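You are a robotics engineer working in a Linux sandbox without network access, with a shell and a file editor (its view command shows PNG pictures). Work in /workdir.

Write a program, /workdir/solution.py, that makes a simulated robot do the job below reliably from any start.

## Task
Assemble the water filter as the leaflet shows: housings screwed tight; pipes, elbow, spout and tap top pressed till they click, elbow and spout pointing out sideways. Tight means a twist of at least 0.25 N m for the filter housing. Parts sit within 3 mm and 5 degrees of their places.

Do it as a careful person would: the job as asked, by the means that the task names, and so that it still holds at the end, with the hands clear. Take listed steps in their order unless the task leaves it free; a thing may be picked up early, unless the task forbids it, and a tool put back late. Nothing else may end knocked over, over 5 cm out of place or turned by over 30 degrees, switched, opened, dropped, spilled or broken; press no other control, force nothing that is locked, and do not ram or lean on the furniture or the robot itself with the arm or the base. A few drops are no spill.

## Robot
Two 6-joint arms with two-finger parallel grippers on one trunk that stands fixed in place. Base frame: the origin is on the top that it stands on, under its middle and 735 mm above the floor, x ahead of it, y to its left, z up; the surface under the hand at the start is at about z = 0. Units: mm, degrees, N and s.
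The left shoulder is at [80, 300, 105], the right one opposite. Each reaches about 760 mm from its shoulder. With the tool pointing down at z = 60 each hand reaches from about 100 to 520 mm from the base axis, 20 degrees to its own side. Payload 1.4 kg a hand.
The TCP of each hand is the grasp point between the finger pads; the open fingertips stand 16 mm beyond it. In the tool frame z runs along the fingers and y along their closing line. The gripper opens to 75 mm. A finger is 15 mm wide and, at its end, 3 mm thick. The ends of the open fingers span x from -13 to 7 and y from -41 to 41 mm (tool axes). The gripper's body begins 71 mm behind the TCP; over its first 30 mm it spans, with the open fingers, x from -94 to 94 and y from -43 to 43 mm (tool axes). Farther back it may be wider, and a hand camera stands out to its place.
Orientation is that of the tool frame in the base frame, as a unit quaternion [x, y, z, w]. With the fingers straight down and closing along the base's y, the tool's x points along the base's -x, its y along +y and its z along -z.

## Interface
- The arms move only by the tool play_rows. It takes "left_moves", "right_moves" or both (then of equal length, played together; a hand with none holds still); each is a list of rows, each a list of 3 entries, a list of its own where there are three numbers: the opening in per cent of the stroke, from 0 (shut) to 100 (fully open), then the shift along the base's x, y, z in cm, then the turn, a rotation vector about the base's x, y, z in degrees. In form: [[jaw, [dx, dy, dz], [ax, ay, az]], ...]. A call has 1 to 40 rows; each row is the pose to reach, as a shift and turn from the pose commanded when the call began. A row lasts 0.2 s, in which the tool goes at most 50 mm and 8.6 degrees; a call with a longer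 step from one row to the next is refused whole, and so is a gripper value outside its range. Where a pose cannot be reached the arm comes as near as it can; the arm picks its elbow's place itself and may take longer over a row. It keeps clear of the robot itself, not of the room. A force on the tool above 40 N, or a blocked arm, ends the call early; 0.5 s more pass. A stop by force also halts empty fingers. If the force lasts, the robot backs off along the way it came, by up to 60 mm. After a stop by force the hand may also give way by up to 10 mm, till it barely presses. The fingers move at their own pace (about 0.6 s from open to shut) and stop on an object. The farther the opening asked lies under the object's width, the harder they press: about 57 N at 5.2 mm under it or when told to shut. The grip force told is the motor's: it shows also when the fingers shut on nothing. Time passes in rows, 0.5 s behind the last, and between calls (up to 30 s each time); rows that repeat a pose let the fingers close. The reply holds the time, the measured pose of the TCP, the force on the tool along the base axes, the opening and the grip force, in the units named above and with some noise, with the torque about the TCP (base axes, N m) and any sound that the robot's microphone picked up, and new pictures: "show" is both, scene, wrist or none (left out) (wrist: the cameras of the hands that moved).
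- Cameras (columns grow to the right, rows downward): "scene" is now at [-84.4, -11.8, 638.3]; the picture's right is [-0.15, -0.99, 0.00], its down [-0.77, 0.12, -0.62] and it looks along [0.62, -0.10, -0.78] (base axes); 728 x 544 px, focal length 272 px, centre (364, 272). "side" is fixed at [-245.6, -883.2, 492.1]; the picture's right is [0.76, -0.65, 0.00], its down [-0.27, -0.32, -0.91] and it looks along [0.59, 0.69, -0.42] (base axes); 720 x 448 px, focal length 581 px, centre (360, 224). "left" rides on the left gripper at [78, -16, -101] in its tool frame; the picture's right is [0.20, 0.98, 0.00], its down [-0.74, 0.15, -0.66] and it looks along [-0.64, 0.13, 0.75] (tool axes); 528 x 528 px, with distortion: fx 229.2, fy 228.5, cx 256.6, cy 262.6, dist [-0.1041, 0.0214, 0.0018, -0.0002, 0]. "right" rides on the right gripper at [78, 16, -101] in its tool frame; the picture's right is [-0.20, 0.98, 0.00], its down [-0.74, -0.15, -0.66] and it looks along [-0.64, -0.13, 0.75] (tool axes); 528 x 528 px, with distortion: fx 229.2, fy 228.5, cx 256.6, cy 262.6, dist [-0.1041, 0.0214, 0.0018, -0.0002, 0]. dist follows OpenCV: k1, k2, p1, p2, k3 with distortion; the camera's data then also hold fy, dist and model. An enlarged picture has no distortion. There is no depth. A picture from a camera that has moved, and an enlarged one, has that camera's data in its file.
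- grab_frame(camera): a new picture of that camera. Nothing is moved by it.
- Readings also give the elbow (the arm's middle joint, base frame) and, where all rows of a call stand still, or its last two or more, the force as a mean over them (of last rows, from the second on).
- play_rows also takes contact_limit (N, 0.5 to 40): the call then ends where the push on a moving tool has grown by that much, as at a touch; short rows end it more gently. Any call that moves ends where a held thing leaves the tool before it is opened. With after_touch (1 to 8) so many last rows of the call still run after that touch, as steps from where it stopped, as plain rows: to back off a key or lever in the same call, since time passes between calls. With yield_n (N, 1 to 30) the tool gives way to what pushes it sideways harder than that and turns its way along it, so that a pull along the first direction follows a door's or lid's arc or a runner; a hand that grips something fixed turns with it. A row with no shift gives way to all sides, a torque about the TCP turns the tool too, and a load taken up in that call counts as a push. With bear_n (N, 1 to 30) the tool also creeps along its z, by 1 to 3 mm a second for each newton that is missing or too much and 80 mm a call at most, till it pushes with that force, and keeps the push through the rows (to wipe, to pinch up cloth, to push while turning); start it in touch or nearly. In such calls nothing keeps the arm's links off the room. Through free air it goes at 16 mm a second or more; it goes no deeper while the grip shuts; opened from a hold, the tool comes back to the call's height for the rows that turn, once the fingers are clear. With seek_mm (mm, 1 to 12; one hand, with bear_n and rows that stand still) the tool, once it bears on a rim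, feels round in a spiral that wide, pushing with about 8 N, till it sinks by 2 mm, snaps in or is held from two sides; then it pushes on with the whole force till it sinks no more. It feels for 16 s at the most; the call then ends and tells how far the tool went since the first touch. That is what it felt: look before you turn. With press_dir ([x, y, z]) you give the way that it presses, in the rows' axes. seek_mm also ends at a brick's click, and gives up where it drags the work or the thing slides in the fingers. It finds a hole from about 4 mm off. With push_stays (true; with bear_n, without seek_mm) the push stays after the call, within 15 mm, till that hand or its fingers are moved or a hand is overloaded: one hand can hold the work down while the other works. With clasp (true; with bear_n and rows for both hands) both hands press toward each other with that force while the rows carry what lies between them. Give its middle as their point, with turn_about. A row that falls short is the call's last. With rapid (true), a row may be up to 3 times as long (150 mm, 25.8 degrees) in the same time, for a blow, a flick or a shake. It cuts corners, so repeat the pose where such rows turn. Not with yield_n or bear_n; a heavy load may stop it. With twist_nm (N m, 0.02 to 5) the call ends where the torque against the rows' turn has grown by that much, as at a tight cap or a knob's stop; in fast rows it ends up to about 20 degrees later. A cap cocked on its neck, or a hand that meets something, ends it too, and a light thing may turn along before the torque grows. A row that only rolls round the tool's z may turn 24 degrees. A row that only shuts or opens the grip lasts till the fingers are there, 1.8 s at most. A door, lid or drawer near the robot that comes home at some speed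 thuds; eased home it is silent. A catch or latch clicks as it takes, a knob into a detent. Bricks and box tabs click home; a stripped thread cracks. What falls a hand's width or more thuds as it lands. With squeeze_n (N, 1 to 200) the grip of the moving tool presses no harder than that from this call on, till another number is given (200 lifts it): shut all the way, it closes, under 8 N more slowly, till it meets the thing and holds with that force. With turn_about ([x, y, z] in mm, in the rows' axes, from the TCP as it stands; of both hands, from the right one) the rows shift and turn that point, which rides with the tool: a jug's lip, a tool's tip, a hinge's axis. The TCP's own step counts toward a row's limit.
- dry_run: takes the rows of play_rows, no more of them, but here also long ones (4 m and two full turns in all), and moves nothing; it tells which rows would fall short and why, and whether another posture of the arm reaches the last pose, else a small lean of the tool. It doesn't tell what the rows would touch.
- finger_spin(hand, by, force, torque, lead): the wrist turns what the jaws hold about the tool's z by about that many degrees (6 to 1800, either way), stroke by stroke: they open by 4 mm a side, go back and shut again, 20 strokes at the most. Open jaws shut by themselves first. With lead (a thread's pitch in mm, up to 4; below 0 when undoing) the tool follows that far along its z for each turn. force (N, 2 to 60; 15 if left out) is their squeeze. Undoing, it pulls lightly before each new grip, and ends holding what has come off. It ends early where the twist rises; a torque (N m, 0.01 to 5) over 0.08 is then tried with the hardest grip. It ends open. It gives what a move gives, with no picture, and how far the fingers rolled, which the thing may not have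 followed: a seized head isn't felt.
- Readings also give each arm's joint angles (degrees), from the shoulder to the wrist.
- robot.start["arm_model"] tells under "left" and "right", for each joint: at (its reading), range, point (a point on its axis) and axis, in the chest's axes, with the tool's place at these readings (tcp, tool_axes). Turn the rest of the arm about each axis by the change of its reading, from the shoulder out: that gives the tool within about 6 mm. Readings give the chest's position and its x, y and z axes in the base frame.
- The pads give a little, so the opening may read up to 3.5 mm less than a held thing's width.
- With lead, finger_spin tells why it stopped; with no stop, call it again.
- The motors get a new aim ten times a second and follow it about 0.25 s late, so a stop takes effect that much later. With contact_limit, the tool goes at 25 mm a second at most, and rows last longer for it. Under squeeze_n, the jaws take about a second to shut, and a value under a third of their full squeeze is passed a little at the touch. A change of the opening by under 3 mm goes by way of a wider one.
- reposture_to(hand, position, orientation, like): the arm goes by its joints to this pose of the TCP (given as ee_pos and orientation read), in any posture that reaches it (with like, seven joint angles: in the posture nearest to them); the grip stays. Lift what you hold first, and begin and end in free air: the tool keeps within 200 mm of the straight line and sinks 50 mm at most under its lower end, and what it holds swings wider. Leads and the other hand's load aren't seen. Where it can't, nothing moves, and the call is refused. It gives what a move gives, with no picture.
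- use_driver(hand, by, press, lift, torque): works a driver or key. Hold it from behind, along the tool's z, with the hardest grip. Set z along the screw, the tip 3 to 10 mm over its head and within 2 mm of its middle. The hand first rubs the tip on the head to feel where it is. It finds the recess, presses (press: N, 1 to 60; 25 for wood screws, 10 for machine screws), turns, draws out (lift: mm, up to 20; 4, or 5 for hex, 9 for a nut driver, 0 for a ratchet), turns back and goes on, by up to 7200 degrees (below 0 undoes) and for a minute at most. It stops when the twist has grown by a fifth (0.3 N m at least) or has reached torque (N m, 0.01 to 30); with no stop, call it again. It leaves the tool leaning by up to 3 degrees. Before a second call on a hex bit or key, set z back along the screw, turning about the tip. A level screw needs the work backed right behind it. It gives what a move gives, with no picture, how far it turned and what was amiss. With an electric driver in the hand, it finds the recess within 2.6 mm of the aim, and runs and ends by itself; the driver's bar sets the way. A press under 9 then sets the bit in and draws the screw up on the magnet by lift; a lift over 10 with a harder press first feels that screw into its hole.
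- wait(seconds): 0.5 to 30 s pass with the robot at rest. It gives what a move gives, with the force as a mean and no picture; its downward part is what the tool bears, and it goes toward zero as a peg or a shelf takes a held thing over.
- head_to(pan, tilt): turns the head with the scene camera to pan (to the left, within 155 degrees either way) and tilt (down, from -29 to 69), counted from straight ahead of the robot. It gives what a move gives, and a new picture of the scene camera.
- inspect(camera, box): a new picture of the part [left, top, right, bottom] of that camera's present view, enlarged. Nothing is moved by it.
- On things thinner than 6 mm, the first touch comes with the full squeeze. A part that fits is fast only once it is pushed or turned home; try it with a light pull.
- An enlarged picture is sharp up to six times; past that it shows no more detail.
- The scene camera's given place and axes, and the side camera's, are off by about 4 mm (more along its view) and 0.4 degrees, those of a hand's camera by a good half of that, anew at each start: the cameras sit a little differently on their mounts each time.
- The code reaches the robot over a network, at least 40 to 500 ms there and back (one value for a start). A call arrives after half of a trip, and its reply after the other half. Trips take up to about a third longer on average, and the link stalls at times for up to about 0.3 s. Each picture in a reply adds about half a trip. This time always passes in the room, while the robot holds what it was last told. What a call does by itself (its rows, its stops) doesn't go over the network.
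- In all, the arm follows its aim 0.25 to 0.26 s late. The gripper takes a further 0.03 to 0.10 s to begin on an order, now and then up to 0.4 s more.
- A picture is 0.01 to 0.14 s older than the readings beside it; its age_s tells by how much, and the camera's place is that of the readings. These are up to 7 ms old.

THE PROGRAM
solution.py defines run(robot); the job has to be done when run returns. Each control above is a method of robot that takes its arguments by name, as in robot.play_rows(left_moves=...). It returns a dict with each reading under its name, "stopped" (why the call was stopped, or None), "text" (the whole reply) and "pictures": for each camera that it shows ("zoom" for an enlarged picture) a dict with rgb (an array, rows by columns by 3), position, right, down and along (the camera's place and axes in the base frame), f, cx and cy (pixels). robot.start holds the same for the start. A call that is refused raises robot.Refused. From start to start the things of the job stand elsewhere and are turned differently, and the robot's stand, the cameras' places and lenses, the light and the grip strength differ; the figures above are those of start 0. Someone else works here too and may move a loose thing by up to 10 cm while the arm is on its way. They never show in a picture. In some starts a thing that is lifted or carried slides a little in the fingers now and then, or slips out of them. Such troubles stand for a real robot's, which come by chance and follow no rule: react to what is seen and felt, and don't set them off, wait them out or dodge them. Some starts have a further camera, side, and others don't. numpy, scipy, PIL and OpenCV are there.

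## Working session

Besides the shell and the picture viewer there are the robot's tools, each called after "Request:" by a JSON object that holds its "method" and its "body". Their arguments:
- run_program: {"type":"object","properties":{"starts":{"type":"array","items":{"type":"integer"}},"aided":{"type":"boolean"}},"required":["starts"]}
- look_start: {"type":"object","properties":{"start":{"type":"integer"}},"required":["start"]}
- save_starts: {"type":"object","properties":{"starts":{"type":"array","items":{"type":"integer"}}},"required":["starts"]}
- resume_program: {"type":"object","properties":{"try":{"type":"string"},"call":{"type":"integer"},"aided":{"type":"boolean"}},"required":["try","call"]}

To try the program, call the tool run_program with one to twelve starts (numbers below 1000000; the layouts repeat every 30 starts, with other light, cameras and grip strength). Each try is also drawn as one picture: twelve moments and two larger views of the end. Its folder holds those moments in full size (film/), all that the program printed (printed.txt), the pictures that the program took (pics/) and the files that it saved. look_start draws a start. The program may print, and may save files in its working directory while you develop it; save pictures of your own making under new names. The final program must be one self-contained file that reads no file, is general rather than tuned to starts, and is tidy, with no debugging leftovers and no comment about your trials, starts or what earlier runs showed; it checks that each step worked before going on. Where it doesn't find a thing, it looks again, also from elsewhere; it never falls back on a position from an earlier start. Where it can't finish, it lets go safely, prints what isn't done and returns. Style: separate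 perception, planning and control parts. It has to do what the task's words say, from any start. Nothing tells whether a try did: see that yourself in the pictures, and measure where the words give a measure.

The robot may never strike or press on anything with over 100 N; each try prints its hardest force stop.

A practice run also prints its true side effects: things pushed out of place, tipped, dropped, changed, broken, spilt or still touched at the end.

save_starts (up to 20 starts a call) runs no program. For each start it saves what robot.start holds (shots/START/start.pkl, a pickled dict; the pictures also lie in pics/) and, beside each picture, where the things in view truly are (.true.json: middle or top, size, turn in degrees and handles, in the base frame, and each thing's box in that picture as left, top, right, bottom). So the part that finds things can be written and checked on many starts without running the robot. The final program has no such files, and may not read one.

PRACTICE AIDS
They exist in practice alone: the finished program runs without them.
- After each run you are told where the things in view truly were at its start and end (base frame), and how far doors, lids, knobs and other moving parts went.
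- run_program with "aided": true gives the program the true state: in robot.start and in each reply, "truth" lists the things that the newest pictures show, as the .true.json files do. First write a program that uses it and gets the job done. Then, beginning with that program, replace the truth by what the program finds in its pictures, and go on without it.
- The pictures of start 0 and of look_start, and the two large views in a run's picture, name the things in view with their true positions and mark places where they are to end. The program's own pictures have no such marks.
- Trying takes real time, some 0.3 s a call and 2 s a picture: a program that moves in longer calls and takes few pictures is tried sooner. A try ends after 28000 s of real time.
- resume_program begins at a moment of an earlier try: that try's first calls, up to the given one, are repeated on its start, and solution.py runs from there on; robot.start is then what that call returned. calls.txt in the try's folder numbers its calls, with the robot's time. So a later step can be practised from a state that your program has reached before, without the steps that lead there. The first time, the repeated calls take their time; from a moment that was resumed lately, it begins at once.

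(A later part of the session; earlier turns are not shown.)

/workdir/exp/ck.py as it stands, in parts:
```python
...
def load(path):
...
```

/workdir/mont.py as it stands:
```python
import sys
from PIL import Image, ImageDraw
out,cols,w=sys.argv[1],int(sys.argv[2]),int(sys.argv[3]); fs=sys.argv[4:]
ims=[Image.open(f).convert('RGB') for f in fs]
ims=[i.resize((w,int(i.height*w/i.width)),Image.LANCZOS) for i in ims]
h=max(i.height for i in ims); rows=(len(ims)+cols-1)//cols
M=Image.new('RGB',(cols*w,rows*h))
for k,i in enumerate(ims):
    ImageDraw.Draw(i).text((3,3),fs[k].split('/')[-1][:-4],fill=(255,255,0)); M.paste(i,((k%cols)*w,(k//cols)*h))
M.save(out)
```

```bash
cd /workdir && d=runs/016_start14/dbg; e=runs/016_start10/dbg; python3 mont.py v/m.png 3 500 $d/044.jpg $d/053.jpg $d/062.jpg $e/096.jpg $e/105.jpg $e/114.jpg; cat src/s60_grasps.py
```

```text
from s50_calibration import *  #DEV

# ======================================================================================
# PLANNING, GRASPS: how a part can be held, and by which route it gets to its place.
# Costs are pure numbers; putting a part down and taking it anew costs REGRASP.
# ======================================================================================

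NEVER = 1e3
REGRASP = 7.0
PLAY = 13.0
LIFT = 38.0
SPINS = 24
PARKED = np.array([0.0, -28.0, 68.0, 50.0, 0.0, 0.0]) * DEG
# The fingertips may brush the table: plans take their spheres to be this much higher over it than they are.
BRUSH = 2.8 * FINGERTIPS


def opening_for(width):
    return np.minimum(width + PLAY, FULL_OPENING)


def pinches(kind):
    """Tool poses (part frame) that put a grip line between the pads, with the widths, the lengths held,
    and whether it is only the pads' corner that holds it."""
    small = kind.shape.reach < 40
    angles = np.arange(0, 360, 7.5 if small else 15.0) * DEG
    for a, b, half, closing in kind.grips:
        a, b = (np.array([0.0, 0.0, p]) if np.isscalar(p) else np.array(p, float) for p in (a, b))
        axis, length = unit(b - a), norm(b - a)
        if closing is not None:
            closings = [closing, -closing]
        elif kind.is_round:
            closings = [EY]
        else:
            closings = turn(2, np.arange(0, 360, 15 if kind is PIPE else 30) * DEG)[:, :3, 0] @ frame_along(axis).T
        stops = [length / 2] if length < 15 else np.linspace(5.0, length - 5.0, 2 + int(length / 32))
        pads = [(max(-4.0, (FINGER_FRONT + finger_back(z)) / 2), z) for z in ((14.5, 12.0, 8.0) if length < 15 else (12.0, 4.0))]
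        pads += [(3.8, 13.6), (-6.2, 13.6)] * (kind in (RING, TRIM))
        line = a + np.arange(0.25, length, 0.5)[:, None] * axis
        for y, stop, (pad_x, pad_z) in itertools.product(closings, stops, pads):
            z = -np.outer(np.cos(angles), axis) + np.outer(np.sin(angles), np.cross(y, axis))
            T = pose(np.stack([np.cross(y, z), np.tile(y, (len(z), 1)), z], -1), a + stop * axis) @ shift(x=-pad_x, z=-pad_z)
            x, _, deep = np.moveaxis(apply(inverse(T), line), -1, 0)
            held = ((np.abs(deep) < FINGER_TIP - 0.8) & (x < FINGER_FRONT - 1.2) & (x > finger_back(deep) + 1.2)).sum(1) / 2
            yield T[held > 1.4], np.full((held > 1.4).sum(), 2.0 * half), held[held > 1.4], abs(pad_x + 1.2) > 4.5


class Grasps:
    """Ways to hold a part: T (tool in the part's frame), width, cost, and how far the hand backs off to be clear."""

    def __init__(self, T, width, cost, back):
        self.T, self.width, self.cost, self.back = T, width, cost, back

    def __len__(self):
        return len(self.T)

    def subset(self, keep):
        return Grasps(self.T[keep], self.width[keep], self.cost[keep], self.back[keep])

    def plus(self, T, width, back):
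        return Grasps(np.r_[self.T, [T]], np.r_[self.width, width], np.r_[self.cost, 0.0], np.r_[self.back, back])


@functools.lru_cache(maxsize=None)
def grasps_of(kind, hand):
    lots = [(T, width, held, np.full(len(T), 1.5 * by_corner)) for T, width, held, by_corner in pinches(kind)]
    T, width, held, extra = (np.concatenate(v) for v in zip(*lots))
    body = Obstacles([kind.body])
    lever = norm(np.cross(T[:, :3, 1], apply(T, np.array([0.0, 0.0, 8.0])) - kind.shape.skin.mean(0)))
    grasps = Grasps(T, width, 14.0 / (held + 2.0) + lever / (20.0 + 2.0 * held) + 8.0 / width + extra, np.full(len(T), NEVER))

    def gaps(some, opening, back):
        points = apply(some.T @ shift(z=-back), hand_points(hand, opening))
        return body.gaps(points, HAND[:, 3] + (HAND[:, 2] < -30) * HAND[:, 5]).min(1)

    grasps = grasps.subset(gaps(grasps, grasps.width, 0.0) > -1.0)
    for back in np.arange(0.0, 100.0, 9.0):
        todo = np.nonzero(grasps.back == NEVER)[0]
        some = grasps.subset(todo)
        gap = gaps(some, opening_for(some.width), back)
        grasps.back[todo] = np.where(gap < 3.0, np.inf, np.where((gap > 13.0) & (back > 20.0), back, NEVER))
    return grasps.subset(grasps.back < NEVER)


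def reach_cost(margin):
    """From the room that the joints have left."""
    return np.where(margin > 2.5 * DEG, 2.5 * ramp(margin, 14 * DEG, 2.5 * DEG) ** 2, NEVER)


class Surroundings:
    """What one arm, and the part that it holds, must keep clear of. slack eases the margins, in mm and in degrees."""

    def __init__(self, world, arms, hand, without=(), slack=0.0):
        self.hand, self.arm, self.world, self.slack = hand, arms[hand].kinematics(), world, np.array([slack, min(slack, 3.0)])
        neighbour = [arm_solid(other(hand), arms[other(hand)].q).grown(SELF_MARGIN)]
        self.all = Obstacles(world.obstacles(without).solids + neighbour)
        self.floors, self.things = Obstacles(world.floors), Obstacles(s for s in self.all.solids if s not in world.floors)
        self.strays = Obstacles(world.fixed + [part.solid() for part in world.loose() if part not in without])
        self.housings = Obstacles(part.solid() for part in world.standing(without) if part.kind is HOUSING)

    def eased(self, millimetres, degrees):
        twin = copy.copy(self)
        twin.slack = self.slack + (millimetres, degrees)
        return twin

    def solve(self, tools):
        q, margin = self.arm.solve(tools)
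        return q, margin + self.slack[1] * DEG

    def shunned_cost(self, tools):
        cost = np.zeros(len(tools))
        for T in self.world.shunned:
            alike = np.einsum("nij,ij->n", tools[:, :3, :3], T[:3, :3]) > 1.0 + 2.0 * math.cos(25 * DEG)
            cost += 5.0 * (alike & (norm(tools[:, :3, 3] - T[:3, 3]) < 25.0))
        return cost

    def hand_gaps(self, tools, opening):
        points, radii = apply(tools, hand_points(self.hand, opening)), HAND[:, 3] + HAND[:, 5]
        gaps = np.minimum(self.things.gaps(points, radii), self.floors.gaps(points + BRUSH[:, None] * EZ, radii))
        return gaps.min(-1) + self.slack[0]

    def above_floor(self, tool, opening):
        """A pose of the tool, raised if need be till the hand no more than touches the table, and whether it was."""
        gap = self.floors.gaps(apply(tool, hand_points(self.hand, opening)), HAND[:, 3]).min()
        return lifted(tool, np.clip(-0.5 - gap, 0.0, 8.0) * EZ), gap < 1.0

    def arm_gaps(self, q):
        """The room round the arm, and between the hand and the arm's own foot and upper link."""
        frames = self.arm.frames(q)
        gaps = self.all.gaps(arm_points(frames), ARM[:, 4]).min(-1)
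        own = apply(inverse(frames[1]) @ frames[6], hand_points(self.hand, FULL_OPENING)[HAND_SAMPLE])
        return np.minimum(gaps, UPPER_ARM.gaps(own, HAND[HAND_SAMPLE, 3]).min(-1)) + 2.0 * self.slack[0]

    def blind_cost(self, tools, points):
        """For housings that stand between the hand's camera and points."""
        eyes = apply(tools, CAMERA_AT[self.hand])
        sight = eyes[:, None] + np.linspace(0.0, 0.85, 8)[:, None] * (points - eyes)[:, None]
        return 4.0 * ramp(self.housings.gaps(sight).min(-1), 14.0, -4.0)


UPPER_ARM = Obstacles([Rods.of([rod(-75, 264, 50 + SELF_MARGIN, ANY)])])


class Options:
    """The ways in which one hand can take or leave a part at one station. A candidate is a grasp with a pose of
    the part. Its cost is hopeful until it has been checked against the surroundings.
    rise: the way out of the station. leeway: how far above the station the part may be let go."""

    def __init__(self, around, kind, grasps, station, poses, ids, extra=0.0, rise=LIFT * EZ, seated=False, leeway=0.0):
        self.around, self.kind, self.grasps, self.station, self.rise, self.seated = around, kind, grasps, station, rise, seated
        tools = station @ poses @ grasps.T[ids]
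        q, margin = around.solve(tools)
        stretch = ramp(norm(tools[:, :2, 3] - ARM_FOOT[around.hand][:2]), 380.0, 700.0)
        cost = reach_cost(margin) + extra + 2.0 * stretch + around.shunned_cost(tools)
        self.kept = np.nonzero(cost < NEVER)[0]
        self.poses, self.ids, self.q, self.cost = poses, ids[self.kept], q[self.kept].astype(np.float32), cost[self.kept]
        self.checked, self.leeway = np.zeros(len(self.ids), bool), leeway

    def part_pose(self, k):
        return self.station @ self.poses[self.kept[k]]

    def tool(self, k):
        return self.part_pose(k) @ self.grasps.T[self.ids[k]]

    def by_grasp(self):
        costs = np.full(len(self.grasps), NEVER, np.float32)
        np.minimum.at(costs, self.ids, self.cost)
        return costs

    def best_for(self, grasp):
        return int(np.where(self.ids == grasp, self.cost, np.inf).argmin())

    def check(self, other_costs, count=60):
        """Checks the most promising candidates: the hand open on its way in, and shut while it raises the part."""
        total = np.where(self.checked, np.inf, self.cost + other_costs[self.ids])
        some = np.argsort(total)[:count]
        some = some[~self.checked[some]]
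        self.checked[some] = True
        around, tools, grasps = self.around, self.tool(some), self.grasps.subset(self.ids[some])
        rises = self.rise * np.linspace(0.0, 1.0, 2 + int(norm(self.rise) / 30))[1:, None]
        keys = np.stack([lifted(tools, self.leeway * EZ) @ shift(z=-grasps.back * share) for share in (0.0, 0.4, 1.0)]
                        + [lifted(tools, rise) for rise in rises])
        q, margin = around.solve(keys)
        margin = np.where(np.abs(q - q[0]).max((0, 2)) < 70 * DEG, margin, 0.0)
        self.cost[some] += np.maximum(reach_cost(margin[[2, -1]].min(0) + 1.0 * DEG) - reach_cost(margin[0]), 0.0)
        fine = self.cost[some] < NEVER
        some, keys, q, width = some[fine], keys[:, fine], q[:, fine], grasps.width[fine]
        shut = np.r_[keys[:1], keys[3:]]
        gaps = np.minimum(around.hand_gaps(keys[:3], opening_for(width)).min(0), around.hand_gaps(shut, width).min(0))
        gaps = np.minimum(gaps, around.arm_gaps(q[[0, 2, -1]]).min(0) - 5.0)
        hulls = apply(self.part_pose(some), self.kind.hull) + np.r_[np.zeros((1, 3)), rises[:1] / 2, rises][:, None, None]
        carried = (around.strays if self.seated else around.all).gaps(hulls, far=5.0)
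        scraped = (np.minimum(carried[0], 0.0) - carried[1:]).max((0, 2)) > 2.0
        self.cost[some] += np.where((gaps < -0.5) | scraped, NEVER, 2.5 * ramp(gaps, 5.0, -0.5) ** 2)
        self.cost[some] += around.blind_cost(keys[0], self.part_pose(some)[:, :3, 3])


def every_way(kind, grasps, spins=SPINS):
    """All pairs of a grasp and a move that leaves the part looking the same."""
    equals = kind.equals(spins)
    return np.repeat(equals, len(grasps), 0), np.tile(np.arange(len(grasps)), len(equals))


def floor_gaps(hand, tools, width):
    """How far the open hand stays above z = 0."""
    heights = (hand_points(hand, opening_for(width)) @ tools[:, 2, :3, None])[..., 0] + tools[:, 2, 3:]
    return (heights + BRUSH - HAND[:, 3] - HAND[:, 5]).min(1)


def set_on_floor(kind, T):
    return lifted(T, -apply(T, kind.corners)[..., 2].min(-1)[..., None] * EZ)


@functools.lru_cache(maxsize=None)
def resting_poses(kind):
    return [set_on_floor(kind, rest @ pose(position=-kind.shape.middle)) for rest in kind.rests]


def floor_ways(kind, hand, grasps, rest, leaving):
    """The ways to take a part that rests on z = 0, or to leave it there; it may then be let go leaning
    by half the angle that would tip it over. Returns the part's poses, the grasps and extra costs."""
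    equals, ids = every_way(kind, grasps, 12 if abs(rest[2, 2]) < 0.9 else SPINS)
    poses = rest @ equals
    tools = poses @ grasps.T[ids]
    likely = (tools[:, 2, 2] < -0.1) & (np.abs(tools[:, 2, 1]) < 0.55)
    poses, ids, tools = poses[likely], ids[likely], tools[likely]
    extra = np.where(floor_gaps(hand, tools, grasps.width[ids]) > 0.0, 0.0, NEVER)
    skin = apply(rest, kind.shape.skin)
    feet, heading = skin[skin[:, 2] < 1.2] - skin.mean(0), unit(tools[:, :3, 2] * (1, 1, 0) + 1e-9 * EX)
    tipping = np.arctan2((feet @ -heading.T).max(0), skin[:, 2].mean())
    for lean in np.array([5.0, 11.0, 18.0, 26.0, 34.0]) * DEG if leaving else ():
        some = np.nonzero((extra == NEVER) & (lean < 0.55 * tipping))[0]
        if len(some):
            tilts = pose(Rotation.from_rotvec(np.cross(heading[some], -EZ) * lean).as_matrix())
            leaning = set_on_floor(kind, tilts @ poses[some])
            fine = floor_gaps(hand, leaning @ grasps.T[ids[some]], grasps.width[ids[some]]) > 1.0
            poses[some[fine]], extra[some[fine]] = leaning[fine], 0.5 + 3.0 * lean / tipping[some[fine]]
    fine = extra < NEVER
    return poses[fine], ids[fine], extra[fine]


def free_spots(world, kind, without):
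    """Level places with room round them, spread over the reach of both arms."""
    x, y = np.meshgrid(np.arange(130.0, 520.0, 15.0), world.board[1, 3] + np.arange(-570.0, 571.0, 15.0))
    cells = np.stack([x.ravel(), y.ravel(), np.zeros(x.size)], 1)
    cells[:, 2] = world.floor(cells)
    radius = kind.shape.reach + 6.0
    level = (world.floor(cells[:, None] + radius * circle(np.eye(3), 12)) == cells[:, 2:]).all(1)
    cells = cells[level & (np.abs(cells[:, 1] - world.board[1, 3]) < TABLE_HALF_WIDTH - radius - 30.0)]
    things = Obstacles(solid for solid in world.obstacles(without).solids if solid not in world.floors)
    room = things.gaps(cells + 6.0 * EZ, radius, far=45.0)
    headroom = things.gaps(cells + 110.0 * EZ, far=130.0)
    spots = []
    for aim in ((330, 0), (210, 0), (430, 0), (320, 140), (320, -140), (340, 320), (340, -320), (260, 480), (260, -480)):
        score = np.where(room > 8.0, room + 0.4 * headroom, -NEVER) - 0.5 * norm(cells[:, :2] - aim)
        if len(score) and score.max() > -40.0 and all(norm(cells[score.argmax()] - spot) > 45.0 for spot in spots):
            spots.append(cells[score.argmax()])
    return spots


def seating_cost(hand, kind, tools, place):
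    """Seating is easier where the camera looks down on the place, but past a long part, and the hand pushes straight."""
    camera, axis = apply(tools, CAMERA_AT[hand]) - place[:3, 3], place[:3, 2]
    blind = ramp(unit(camera) @ axis, 0.55, 0.1) + 1.5 * ramp(norm(np.cross(camera, axis)), 65.0, 25.0) * (kind.shape.reach > 45.0)
    return 3.0 * blind + (1.0 + tools[:, :3, 2] @ axis) * (3.0 if kind.finish == "click" else 1.0)


def overhang_cost(hand, kind, grasps, slack):
    """Fingertips that reach down beside a pin would land on the rim of its hole."""
    tips = apply(grasps.T, hand_points(hand, grasps.width)[:, FINGERTIPS])[..., 2] - HAND[FINGERTIPS, 3]
    room = tips.min(1) + kind.leeway - kind.entry
    return np.where(room > 1.0 - 0.7 * slack, 1.5 * ramp(room, 4.0, 1.0), NEVER) * kind.pinned


class Leg:
    """One carry: a hand takes the part by a grasp and leaves it at a station."""

    def __init__(self, grasp, take, leave, cost, final):
        self.hand, self.cost, self.final, self.slack = leave.around.hand, cost, final, leave.around.slack[0]
        self.T, self.width, self.back = leave.grasps.T[grasp], leave.grasps.width[grasp], leave.grasps.back[grasp]
        k = leave.best_for(grasp)
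        self.target, self.rise, self.seated = leave.part_pose(k), leave.rise, leave.seated
        if take is not None:
            self.source, self.lift = take.part_pose(take.best_for(grasp)), take.rise


class Router:
    """Finds the cheapest route for a part: straight to its place, or by way of stops at which it is taken anew.
    Without a place, any stop is the goal. holding: (hand, grasp, width, back) if the part is in a hand."""

    def __init__(self, world, arms, part, place, holding=None, ignoring=(), favour=None, slack=0.0):
        self.world, self.part, self.kind, self.place = world, part, part.kind, place
        self.around = {hand: Surroundings(world, arms, hand, [part, *ignoring], slack) for hand in HANDS}
        self.grasps = {hand: grasps_of(part.kind, hand) for hand in HANDS}
        self.first, self.last, self.stops, self.start = {}, {}, [], {}
        if holding:
            self.grasps[holding[0]] = self.grasps[holding[0]].plus(*holding[1:])
        for hand, grasps in self.grasps.items():
            self.start[hand] = np.full(len(grasps), NEVER, np.float32)
            if holding:
                self.start[hand][-1] = 0.0 if hand == holding[0] else NEVER
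            else:
                self.first[hand] = self.first_options(hand, favour)
            if place is not None:
                self.last[hand] = self.seat_options(hand, place)

    def first_options(self, hand, favour):
        """favour: (hand, joints) from which the part has already been looked at."""
        kind, grasps, T = self.kind, self.grasps[hand], self.part.T
        poses, ids = every_way(kind, grasps)
        likely = (T[2, :3] @ (poses[:, :3, :3] @ grasps.T[ids, :3, 2:3]))[:, 0] < 0.3
        socketed = T[2, 2] > 0.9 and (self.world.base_solids()[0].distance(T[None, :3, 3])[0] < 12.0
                                      or self.world.socket_under(self.part) is not None)
        options = Options(self.around[hand].eased(1.0, 0.0), kind, grasps, T, poses[likely], ids[likely], seated=socketed,
                          rise=max(LIFT, socketed * (kind.hover + 20.0 * (kind is SPOUT))) * EZ)
        if favour:
            options.cost += 2.5 * (ramp(np.abs(options.q - favour[1]).max(1), 0.15, 0.7) if hand == favour[0] else 1.0)
        return options

    def seat_options(self, hand, place):
        kind, grasps, around = self.kind, self.grasps[hand], self.around[hand]
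        poses, ids = every_way(kind, grasps)
        extra = seating_cost(hand, kind, place @ poses @ grasps.T[ids], place) + overhang_cost(hand, kind, grasps, around.slack[0])[ids]
        return Options(around, kind, grasps, place, poses, ids, extra, kind.hover * place[:3, 2], True, kind.leeway)

    def add_stops(self):
        """A stop is (options for leaving, options for taking), each for both hands."""
        kind, spots = self.kind, free_spots(self.world, self.kind, [self.part] * (self.place is not None))
        arounds = [self.around, {hand: around.eased(0.0, -4.0) for hand, around in self.around.items()}]
        for rest, shaky in zip(resting_poses(kind), kind.shaky):
            ways = [{hand: floor_ways(kind, hand, self.grasps[hand], rest, leaving) for hand in HANDS} for leaving in (1, 0)]
            yaws = [0.0] if kind.is_round and abs(rest[2, 2]) > 0.9 else np.arange(12) * 30 * DEG
            for spot, yaw in itertools.product(spots, yaws):
                station = pose(position=spot) @ turn(2, yaw)
                self.stops.append([{hand: Options(around[hand], kind, self.grasps[hand], station, *way[hand])
                                    for hand in HANDS} for way, around in zip(ways, arounds)])
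                for options in self.stops[-1][0].values():
                    options.cost += shaky
        for socket in self.world.sockets(kind) if self.place is not None else []:
            if set(self.world.intruders(kind, socket)) <= {self.part} and not (kind is SPOUT and not self.world.over_base(socket[:3, 3])):
                for yaw in [0.0] if kind is PIPE else np.arange(12) * 30 * DEG:
                    options = {hand: self.seat_options(hand, socket @ turn(2, yaw)) for hand in HANDS}
                    self.stops.append([options, options])

    def search(self, rounds):
        """The first leg of the cheapest route, checking only what the cheapest routes so far rely on."""
        tables = {(way, hand): np.array([stop[way][hand].by_grasp() for stop in self.stops]).reshape(-1, len(grasps))
                  for way in (0, 1) for hand, grasps in self.grasps.items()}
        for _ in range(rounds):
            legs, cost = self.cheapest(tables)
            if cost >= NEVER:
                return None
            sound = True
            for hand, grasp, take, leave, before, after in legs:
                for (options, stop), way, rest in ((take, 1, after), (leave, 0, before)):
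                    if options is not None and not options.checked[options.best_for(grasp)]:
                        options.check(rest)
                        sound = False
                        if stop is not None:
                            tables[way, hand][stop] = options.by_grasp()
                            tables[1 - way, hand][stop] = self.stops[stop][1 - way][hand].by_grasp()
            if sound:
                _, grasp, take, leave, _, _ = legs[0]
                return Leg(grasp, take[0], leave[0], cost, leave[1] is None)
        return None

    def cheapest(self, tables):
        """Dynamic programming backward from the place, over up to three stops."""
        last = {hand: self.last[hand].by_grasp() if self.last else np.full(len(self.grasps[hand]), NEVER) for hand in HANDS}
        holding, lying = [last], []
        for _ in range(3 if self.stops else 0):
            takes = [(tables[1, hand] + self.grasps[hand].cost + holding[-1][hand]).min(1) for hand in HANDS]
            lying.append(REGRASP + np.min(takes, 0) * bool(self.last))
            holding.append({hand: np.minimum(last[hand], (tables[0, hand] + lying[-1][:, None]).min(0)) for hand in HANDS})
        takes = {hand: (self.first[hand].by_grasp() if self.first else self.start[hand]) + self.grasps[hand].cost for hand in HANDS}
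        source, legs, cost = {hand: (self.first.get(hand), None) for hand in HANDS}, [], None
        while True:
            ahead = holding.pop()
            hand = min(HANDS, key=lambda h: (takes[h] + ahead[h]).min())
            grasp = int((takes[hand] + ahead[hand]).argmin())
            cost = float(takes[hand][grasp] + ahead[hand][grasp]) if cost is None else cost
            after = ahead[hand] + self.grasps[hand].cost
            if cost >= NEVER or last[hand][grasp] <= ahead[hand][grasp]:
                return legs + [(hand, grasp, source[hand], (self.last.get(hand), None), takes[hand], after)], cost
            stop = int((tables[0, hand][:, grasp] + lying.pop()).argmin())
            legs.append((hand, grasp, source[hand], (self.stops[stop][0][hand], stop), takes[hand], after))
            if not self.last:
                return legs, cost
            takes = {h: tables[1, h][stop] + self.grasps[h].cost for h in HANDS}
            source = {h: (self.stops[stop][1][h], stop) for h in HANDS}

    def can_take(self):
        """Whether any grasp reaches the part where it lies."""
        for hand, options in self.first.items():
            while not options.checked.all() and not (options.cost[options.checked] < NEVER).any():
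                options.check(self.grasps[hand].cost, 250)
        return any((options.cost[options.checked] < NEVER).any() for options in self.first.values())

    def set_down_anyhow(self, hand):
        """A leg that lets the held part go as low over a free spot as it can, in whatever attitude."""
        kind, grasps, steps = self.kind, self.grasps[hand], np.arange(12) * 30 * DEG
        tools = turn(2, steps)[:, None, None] @ turn(1, math.pi - steps[:6] / 2)[:, None] @ turn(2, steps)
        poses = set_on_floor(kind, tools.reshape(-1, 4, 4) @ inverse(grasps.T[-1]))
        poses[:, :2, 3] -= apply(poses, kind.shape.middle)[:, :2]
        poses[:, 2, 3] += 2.0 + np.maximum(4.0 - floor_gaps(hand, poses @ grasps.T[-1], np.full(len(poses), grasps.width[-1])), 0.0)
        falls, legs = 0.2 * apply(poses, kind.shape.middle)[:, 2], []
        for spot in free_spots(self.world, kind, []):
            options = Options(self.around[hand], kind, grasps, pose(position=spot), poses, np.full(len(poses), -1), falls)
            options.check(np.zeros(len(grasps)), len(poses))
            if (options.cost < NEVER).any():
                legs.append(Leg(-1, None, options, options.cost.min(), False))
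        return min(legs, key=lambda leg: leg.cost, default=None)

    def best(self):
        if self.first and not self.can_take():
            return None
        direct = self.search(120) if self.last else None
        if direct is not None and direct.cost < REGRASP + 6.0:
            return direct
        self.add_stops()
        return self.search(250) or direct


class Stroke:
    """The best way to turn a housing clockwise in one grip: the hand, and its poses in the housing's frame."""

    STEP = 7.5 * DEG

    def __init__(self, world, arms, part):
        self.cost, count = NEVER, round(2 * math.pi / self.STEP)
        spins = turn(2, -np.arange(count) * self.STEP)
        for hand in HANDS:
            around, grasps = Surroundings(world, arms, hand, [part]), grasps_of(part.kind, hand)
            grasps = grasps.subset((grasps.T[:, 2, 2] < -0.2) & (grasps.T[:, 2, 3] > 80.0))
            for T, width, back in zip(grasps.T, grasps.width, grasps.back):
                tools = part.T @ spins @ T
                q, margin = around.arm.solve(tools)
                free, shunned = margin > 4.0 * DEG, around.shunned_cost(tools)
                if free.any():
                    gaps = np.minimum(around.hand_gaps(tools[free], FULL_OPENING), around.arm_gaps(q[free]) - 5.0)
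                    free[free] = gaps > 0.5
                for first, length in runs(free & (np.abs(np.roll(q, -1, 0) - q).max(1) < 3.0 * self.STEP), 22):
                    some = (first + np.arange(length)) % count
                    cost = 40.0 / length + 2.0 * (1.0 + T[2, 2]) + np.mean(reach_cost(margin[some])) + shunned[some].max()
                    ways_out = tools[some[[0, length // 2, -1]]] @ shift(z=-back)
                    if (cost < self.cost and around.arm.solve(ways_out[0])[1] > 0.5 * DEG
                            and around.hand_gaps(ways_out, FULL_OPENING).min() > 0.0):
                        self.hand, self.cost, self.width, self.back = hand, cost, width, back
                        self.T, self.angle = spins[first] @ T, (length - 1) * self.STEP


def recentred(frame, start, end):
    """A frame shifted most of the way toward the upright axis about which the tool has turned."""
    move = inverse(frame) @ end @ inverse(start) @ frame
    turning = np.eye(2) - move[:2, :2]
    centre = np.linalg.solve(turning.T @ turning + 0.8 * np.eye(2), turning.T @ apply(move, 100.0 * EZ)[:2])
    return frame @ shift(*np.clip(centre, -4.0, 4.0))


def runs(mask, longest):
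    """The stretches of a cyclic mask, as first index and length, cut to a longest length."""
    twice = np.r_[mask, mask, False]
    lengths = [min(longest, int(twice[first:].argmin())) for first in range(len(mask))]
    return [(first, length) for first, length in enumerate(lengths) if length > 3]


def blockers(world, arms, part, place, slack):
    """The loose parts, nearest first, without which a part would have a route."""
    spots = [part.middle] + ([] if place is None else [place[:3, 3]])
    distance = lambda other: min(other.solid().distance(np.array(spots)))
    near = sorted((other for other in world.loose() if other is not part and distance(other) < 220.0), key=distance)
    has_route = lambda gone: gone and Router(world, arms, part, place, ignoring=gone, slack=slack).best() is not None
    if not has_route(near):
        return []
    for other in near[::-1]:
        fewer = [kept for kept in near if kept is not other]
        near = fewer if has_route(fewer) else near
    return near
```

View /workdir/v/m.png

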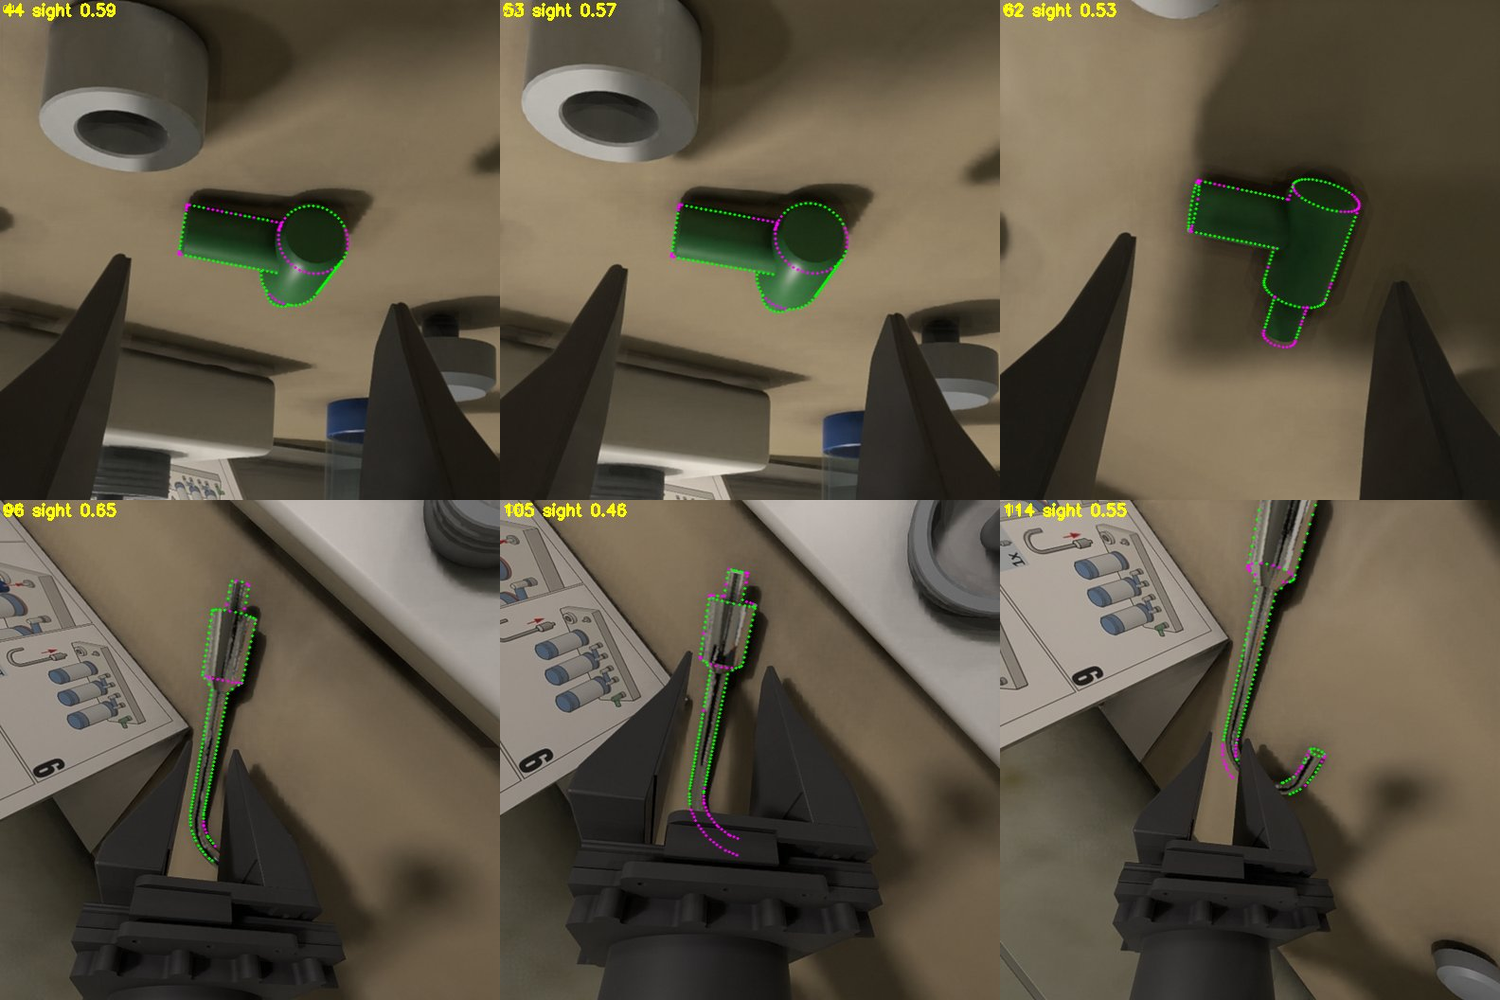

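```bash
cd /workdir && cat exp/dim2.py | cut -c1-220; sed -n 1,30p exp/dev.py | cut -c1-200; grep -n "^def rod" -A12 src/s20_shapes.py; grep -n "def outline" -A48 src/s20_shapes.py
```

```text
from why import *
import json
from PIL import Image
from dev import draw,sheet
def lastview(run,step):
    job=load(f"{run}/ck/{[l.split('[call ')[1].split()[0] for l in open(f'/workdir/runs/{run}/log.txt') if l.startswith(f'STEP {step} ')][0]}.pkl")
    call=int([l.split('[call ')[1].split()[0] for l in open(f'/workdir/runs/{run}/log.txt') if l.startswith(f'STEP {step} ')][0])
    f=f'/workdir/runs/{run}/pics/{call:03d}_zoom.png'
    d=json.load(open(f.replace('.png','.json'))); d['rgb']=np.array(Image.open(f).convert('RGB')); v=View(d,job.eyes.white)
    arm=min(job.arms.values(),key=lambda a:norm(a.tool[:3,3]-v.eye)); job.eyes.place(v,arm)
    return job,v
def make(p):
    r,top,bot,oz,orr,ol=p
    return Shape([rod(0,bot,3.85,GREEN,rims=(1,0)),rod(bot,top,r,GREEN),rod((5,0,oz),(ol,0,oz),orr,GREEN,rims=(0,1))])
if __name__=='__main__':
    data=[]
    for s in (1,2,4,7,8,9,5,15,17):
        job,v=lastview(f'015_start{s}',15); W=job.world; p=[p for p in W.parts if p.kind is ELBOW][0]
        B,_=fit_pose(W.base,lambda T:[Outline(v,BASE,T,W.screens(base=False))],W.base,information(3,1),(3,2,1.3,1))
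        data.append([v,B@p.place,W.screens([p]),B@p.place]); print(s,v.pixel_size(p.middle),difference(B,W.base)[:3])
    P=np.array([7.2,36.5,13.2,28.2,5.2,26.2])
    def score(P): 
        sh=make(P); return sum((lambda o:(o.support(2.0)*o.lengths()).sum()/o.lengths().sum())(Outline(v,sh,T,sc)) for v,T,sc,_ in data)/len(data)
    for it in range(4):
        sh=make(P)
        for d in data:
            d[1]=fit_pose(d[1],lambda T:[Outline(d[0],sh,T,d[2])],d[3],information((.3,.3,.05),(1.,1.,5)),(4,2.5,1.5,1))[0]
        for k in range(6):
            c=[(score(P+np.eye(6)[k]*x),x) for x in np.array([-1,-.6,-.3,-.15,0,.15,.3,.6,1,1.5])*(.5 if k in(0,4) else 1)]; P[k]+=max(c)[1]
        print(P.round(2).tolist(),round(score(P),3))
    for d in data: print(difference(d[1],d[3])[:3],difference(d[1],d[3])[3:]/DEG)
    ims=[]
    for v,T,sc,_ in data:
        o=Outline(v,make(P),T,sc); c=o.pixels.mean(0); h=28/o.size; ims.append(draw(v,[o],2,(*(c-h),*(c+h))))
    sheet(ims,'/workdir/v/m.png',5,300)
import sys; sys.path.insert(0,'/workdir/src')
import json, pickle, glob
from s30_vision import *
from PIL import Image
def load(f):
    d=json.load(open(f.replace('.png','.json'))); d['rgb']=np.array(Image.open(f).convert('RGB')); return View(d)
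def draw(view,outlines,scale=1,box=None,img=None):
    im=cv2.resize(view.rgb,None,fx=scale,fy=scale,interpolation=cv2.INTER_CUBIC) if img is None else img
    for o in outlines:
        s=o.support()
        for p,v in zip(o.pixels,s):
            cv2.circle(im,tuple(np.round(((p+.5)*scale-.5)*8).astype(int).tolist()),8,(0,255,0) if v>.4 else (255,0,255),-1,cv2.LINE_AA,3)
    if box is not None:
        b=(np.array(box)*scale).astype(int).clip(0); im=im[b[1]:b[3],b[0]:b[2]]
    return im
def sheet(ims,out,cols,w):
    ims=[cv2.resize(i,(w,max(1,int(i.shape[0]*w/i.shape[1]))),interpolation=cv2.INTER_AREA if i.shape[1]>w else cv2.INTER_CUBIC) for i in ims]
    h=max(i.shape[0] for i in ims); M=np.zeros((h*((len(ims)+cols-1)//cols),w*cols,3),np.uint8)
    for k,i in enumerate(ims): M[(k//cols)*h:(k//cols)*h+i.shape[0],(k%cols)*w:(k%cols+1)*w]=i
    Image.fromarray(M).save(out)
17:def rod(a, b, radius, tint, end_radius=None, bore=0.0, rims=(1, 1), bores=(1, 1), clear=False):
18-    """A cylinder or cone from a to b; a number stands for a point on the z axis."""
19-    a, b = (np.array([0.0, 0.0, p]) if np.isscalar(p) else np.array(p, float) for p in (a, b))
20-    return dict(a=a, b=b, ra=radius, rb=radius if end_radius is None else end_radius, bore=bore,
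21-                tint=tint, rims=rims, bores=bores if bore else (0, 0), clear=clear)
22-
23-
24-class Rods:
25-    """Round solids as arrays, for sight lines and distances."""
26-
27-    def __init__(self, a, b, radius, bore):
28-        self.a, self.b = np.reshape(a, (-1, 3)), np.reshape(b, (-1, 3))
29-        self.radius, self.bore = np.asarray(radius, float), np.asarray(bore, float)
197:    def outline(self, eye, step):
198-        """The edges seen from the eye (part frame): points, tangents, outward directions, tints, and
199-        whether they bound the solid."""
200-        crease, side = self.samples(step)
201-        sight = unit(eye - crease["point"])
202-        side_seen, cap_seen = np.sum(sight * crease["side"], 1) > 0, np.sum(sight * crease["cap"], 1) > 0
203-        keep = side_seen | cap_seen
204-        to_eye = eye - side["centre"]
205-        to_eye = to_eye - side["axis"] * np.sum(to_eye * side["axis"], 1, keepdims=True)
206-        cosine = np.minimum(side["radius"] / np.maximum(norm(to_eye)[:, None], 1e-6), 1.0)
207-        front, across = unit(to_eye) * cosine, np.cross(side["axis"], unit(to_eye)) * np.sqrt(1 - cosine ** 2)
208-        seen = np.tile(cosine[:, 0] < 0.9, 2)
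209-        radial = np.r_[front + across, front - across][seen]
210-        twice = lambda v: np.concatenate([v, v])[seen]
211-        points = np.r_[crease["point"][keep], twice(side["centre"]) + twice(side["radius"]) * radial]
212-        tangents = np.r_[crease["tangent"][keep], unit(twice(side["axis"]) + twice(side["slope"]) * radial)]
213-        outward = np.r_[unit(crease["side"] + crease["cap"])[keep], radial]
214-        lift = np.r_[crease["side"][keep] * 0.4, radial * 0.4]
215-        tints = np.r_[crease["tint"][keep], twice(side["tint"])]
216-        bounds = np.r_[(side_seen != cap_seen)[keep], np.ones(len(radial), bool)]
217-        probe = points + lift + 0.6 * unit(eye - points)
218-        hidden = self.opaque.hide(probe, eye)
219-        for block in self.blocks:
220-            hidden |= block.hide(probe, eye)
221-        return tuple(v[~hidden] for v in (points, tangents, outward, tints, bounds))
```

```bash
cd /workdir && python3 - <<'EOF'
from PIL import Image, ImageEnhance
import numpy as np, cv2, json
r='/workdir/runs/016_start'
L=[(r+'10/pics/313_zoom.png',(135/420,140/420,310/420,340/420)),(r+'2/pics/291_zoom.png',(140/420,140/420,290/420,310/420)),(r+'10/pics/551_zoom.png',(.28,.17,.8,.8)),(r+'17/pics/530_zoom.png',(.3,.1,.82,.92))]
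ims=[]
for f,b in L:
    im=Image.open(f).convert('RGB'); w,h=im.size; print(im.size,json.load(open(f[:-3]+'json'))['f'])
    c=im.crop((int(b[0]*w),int(b[1]*h),int(b[2]*w),int(b[3]*h))); a=np.array(c).astype(float); a=255*(a/255)**0.6
    k=640/max(c.size); ims.append(cv2.resize(a.astype(np.uint8),None,fx=k,fy=k,interpolation=cv2.INTER_CUBIC))
M=np.zeros((1280,1280,3),np.uint8)
for i,a in enumerate(ims): M[i//2*640:i//2*640+a.shape[0],i%2*640:i%2*640+a.shape[1]]=a
Image.fromarray(M).save('v/m.png')
EOF
```

```text
(528, 528) 759.6
(528, 528) 684.5
(728, 544) 5218.0
(728, 544) 5634.5
```

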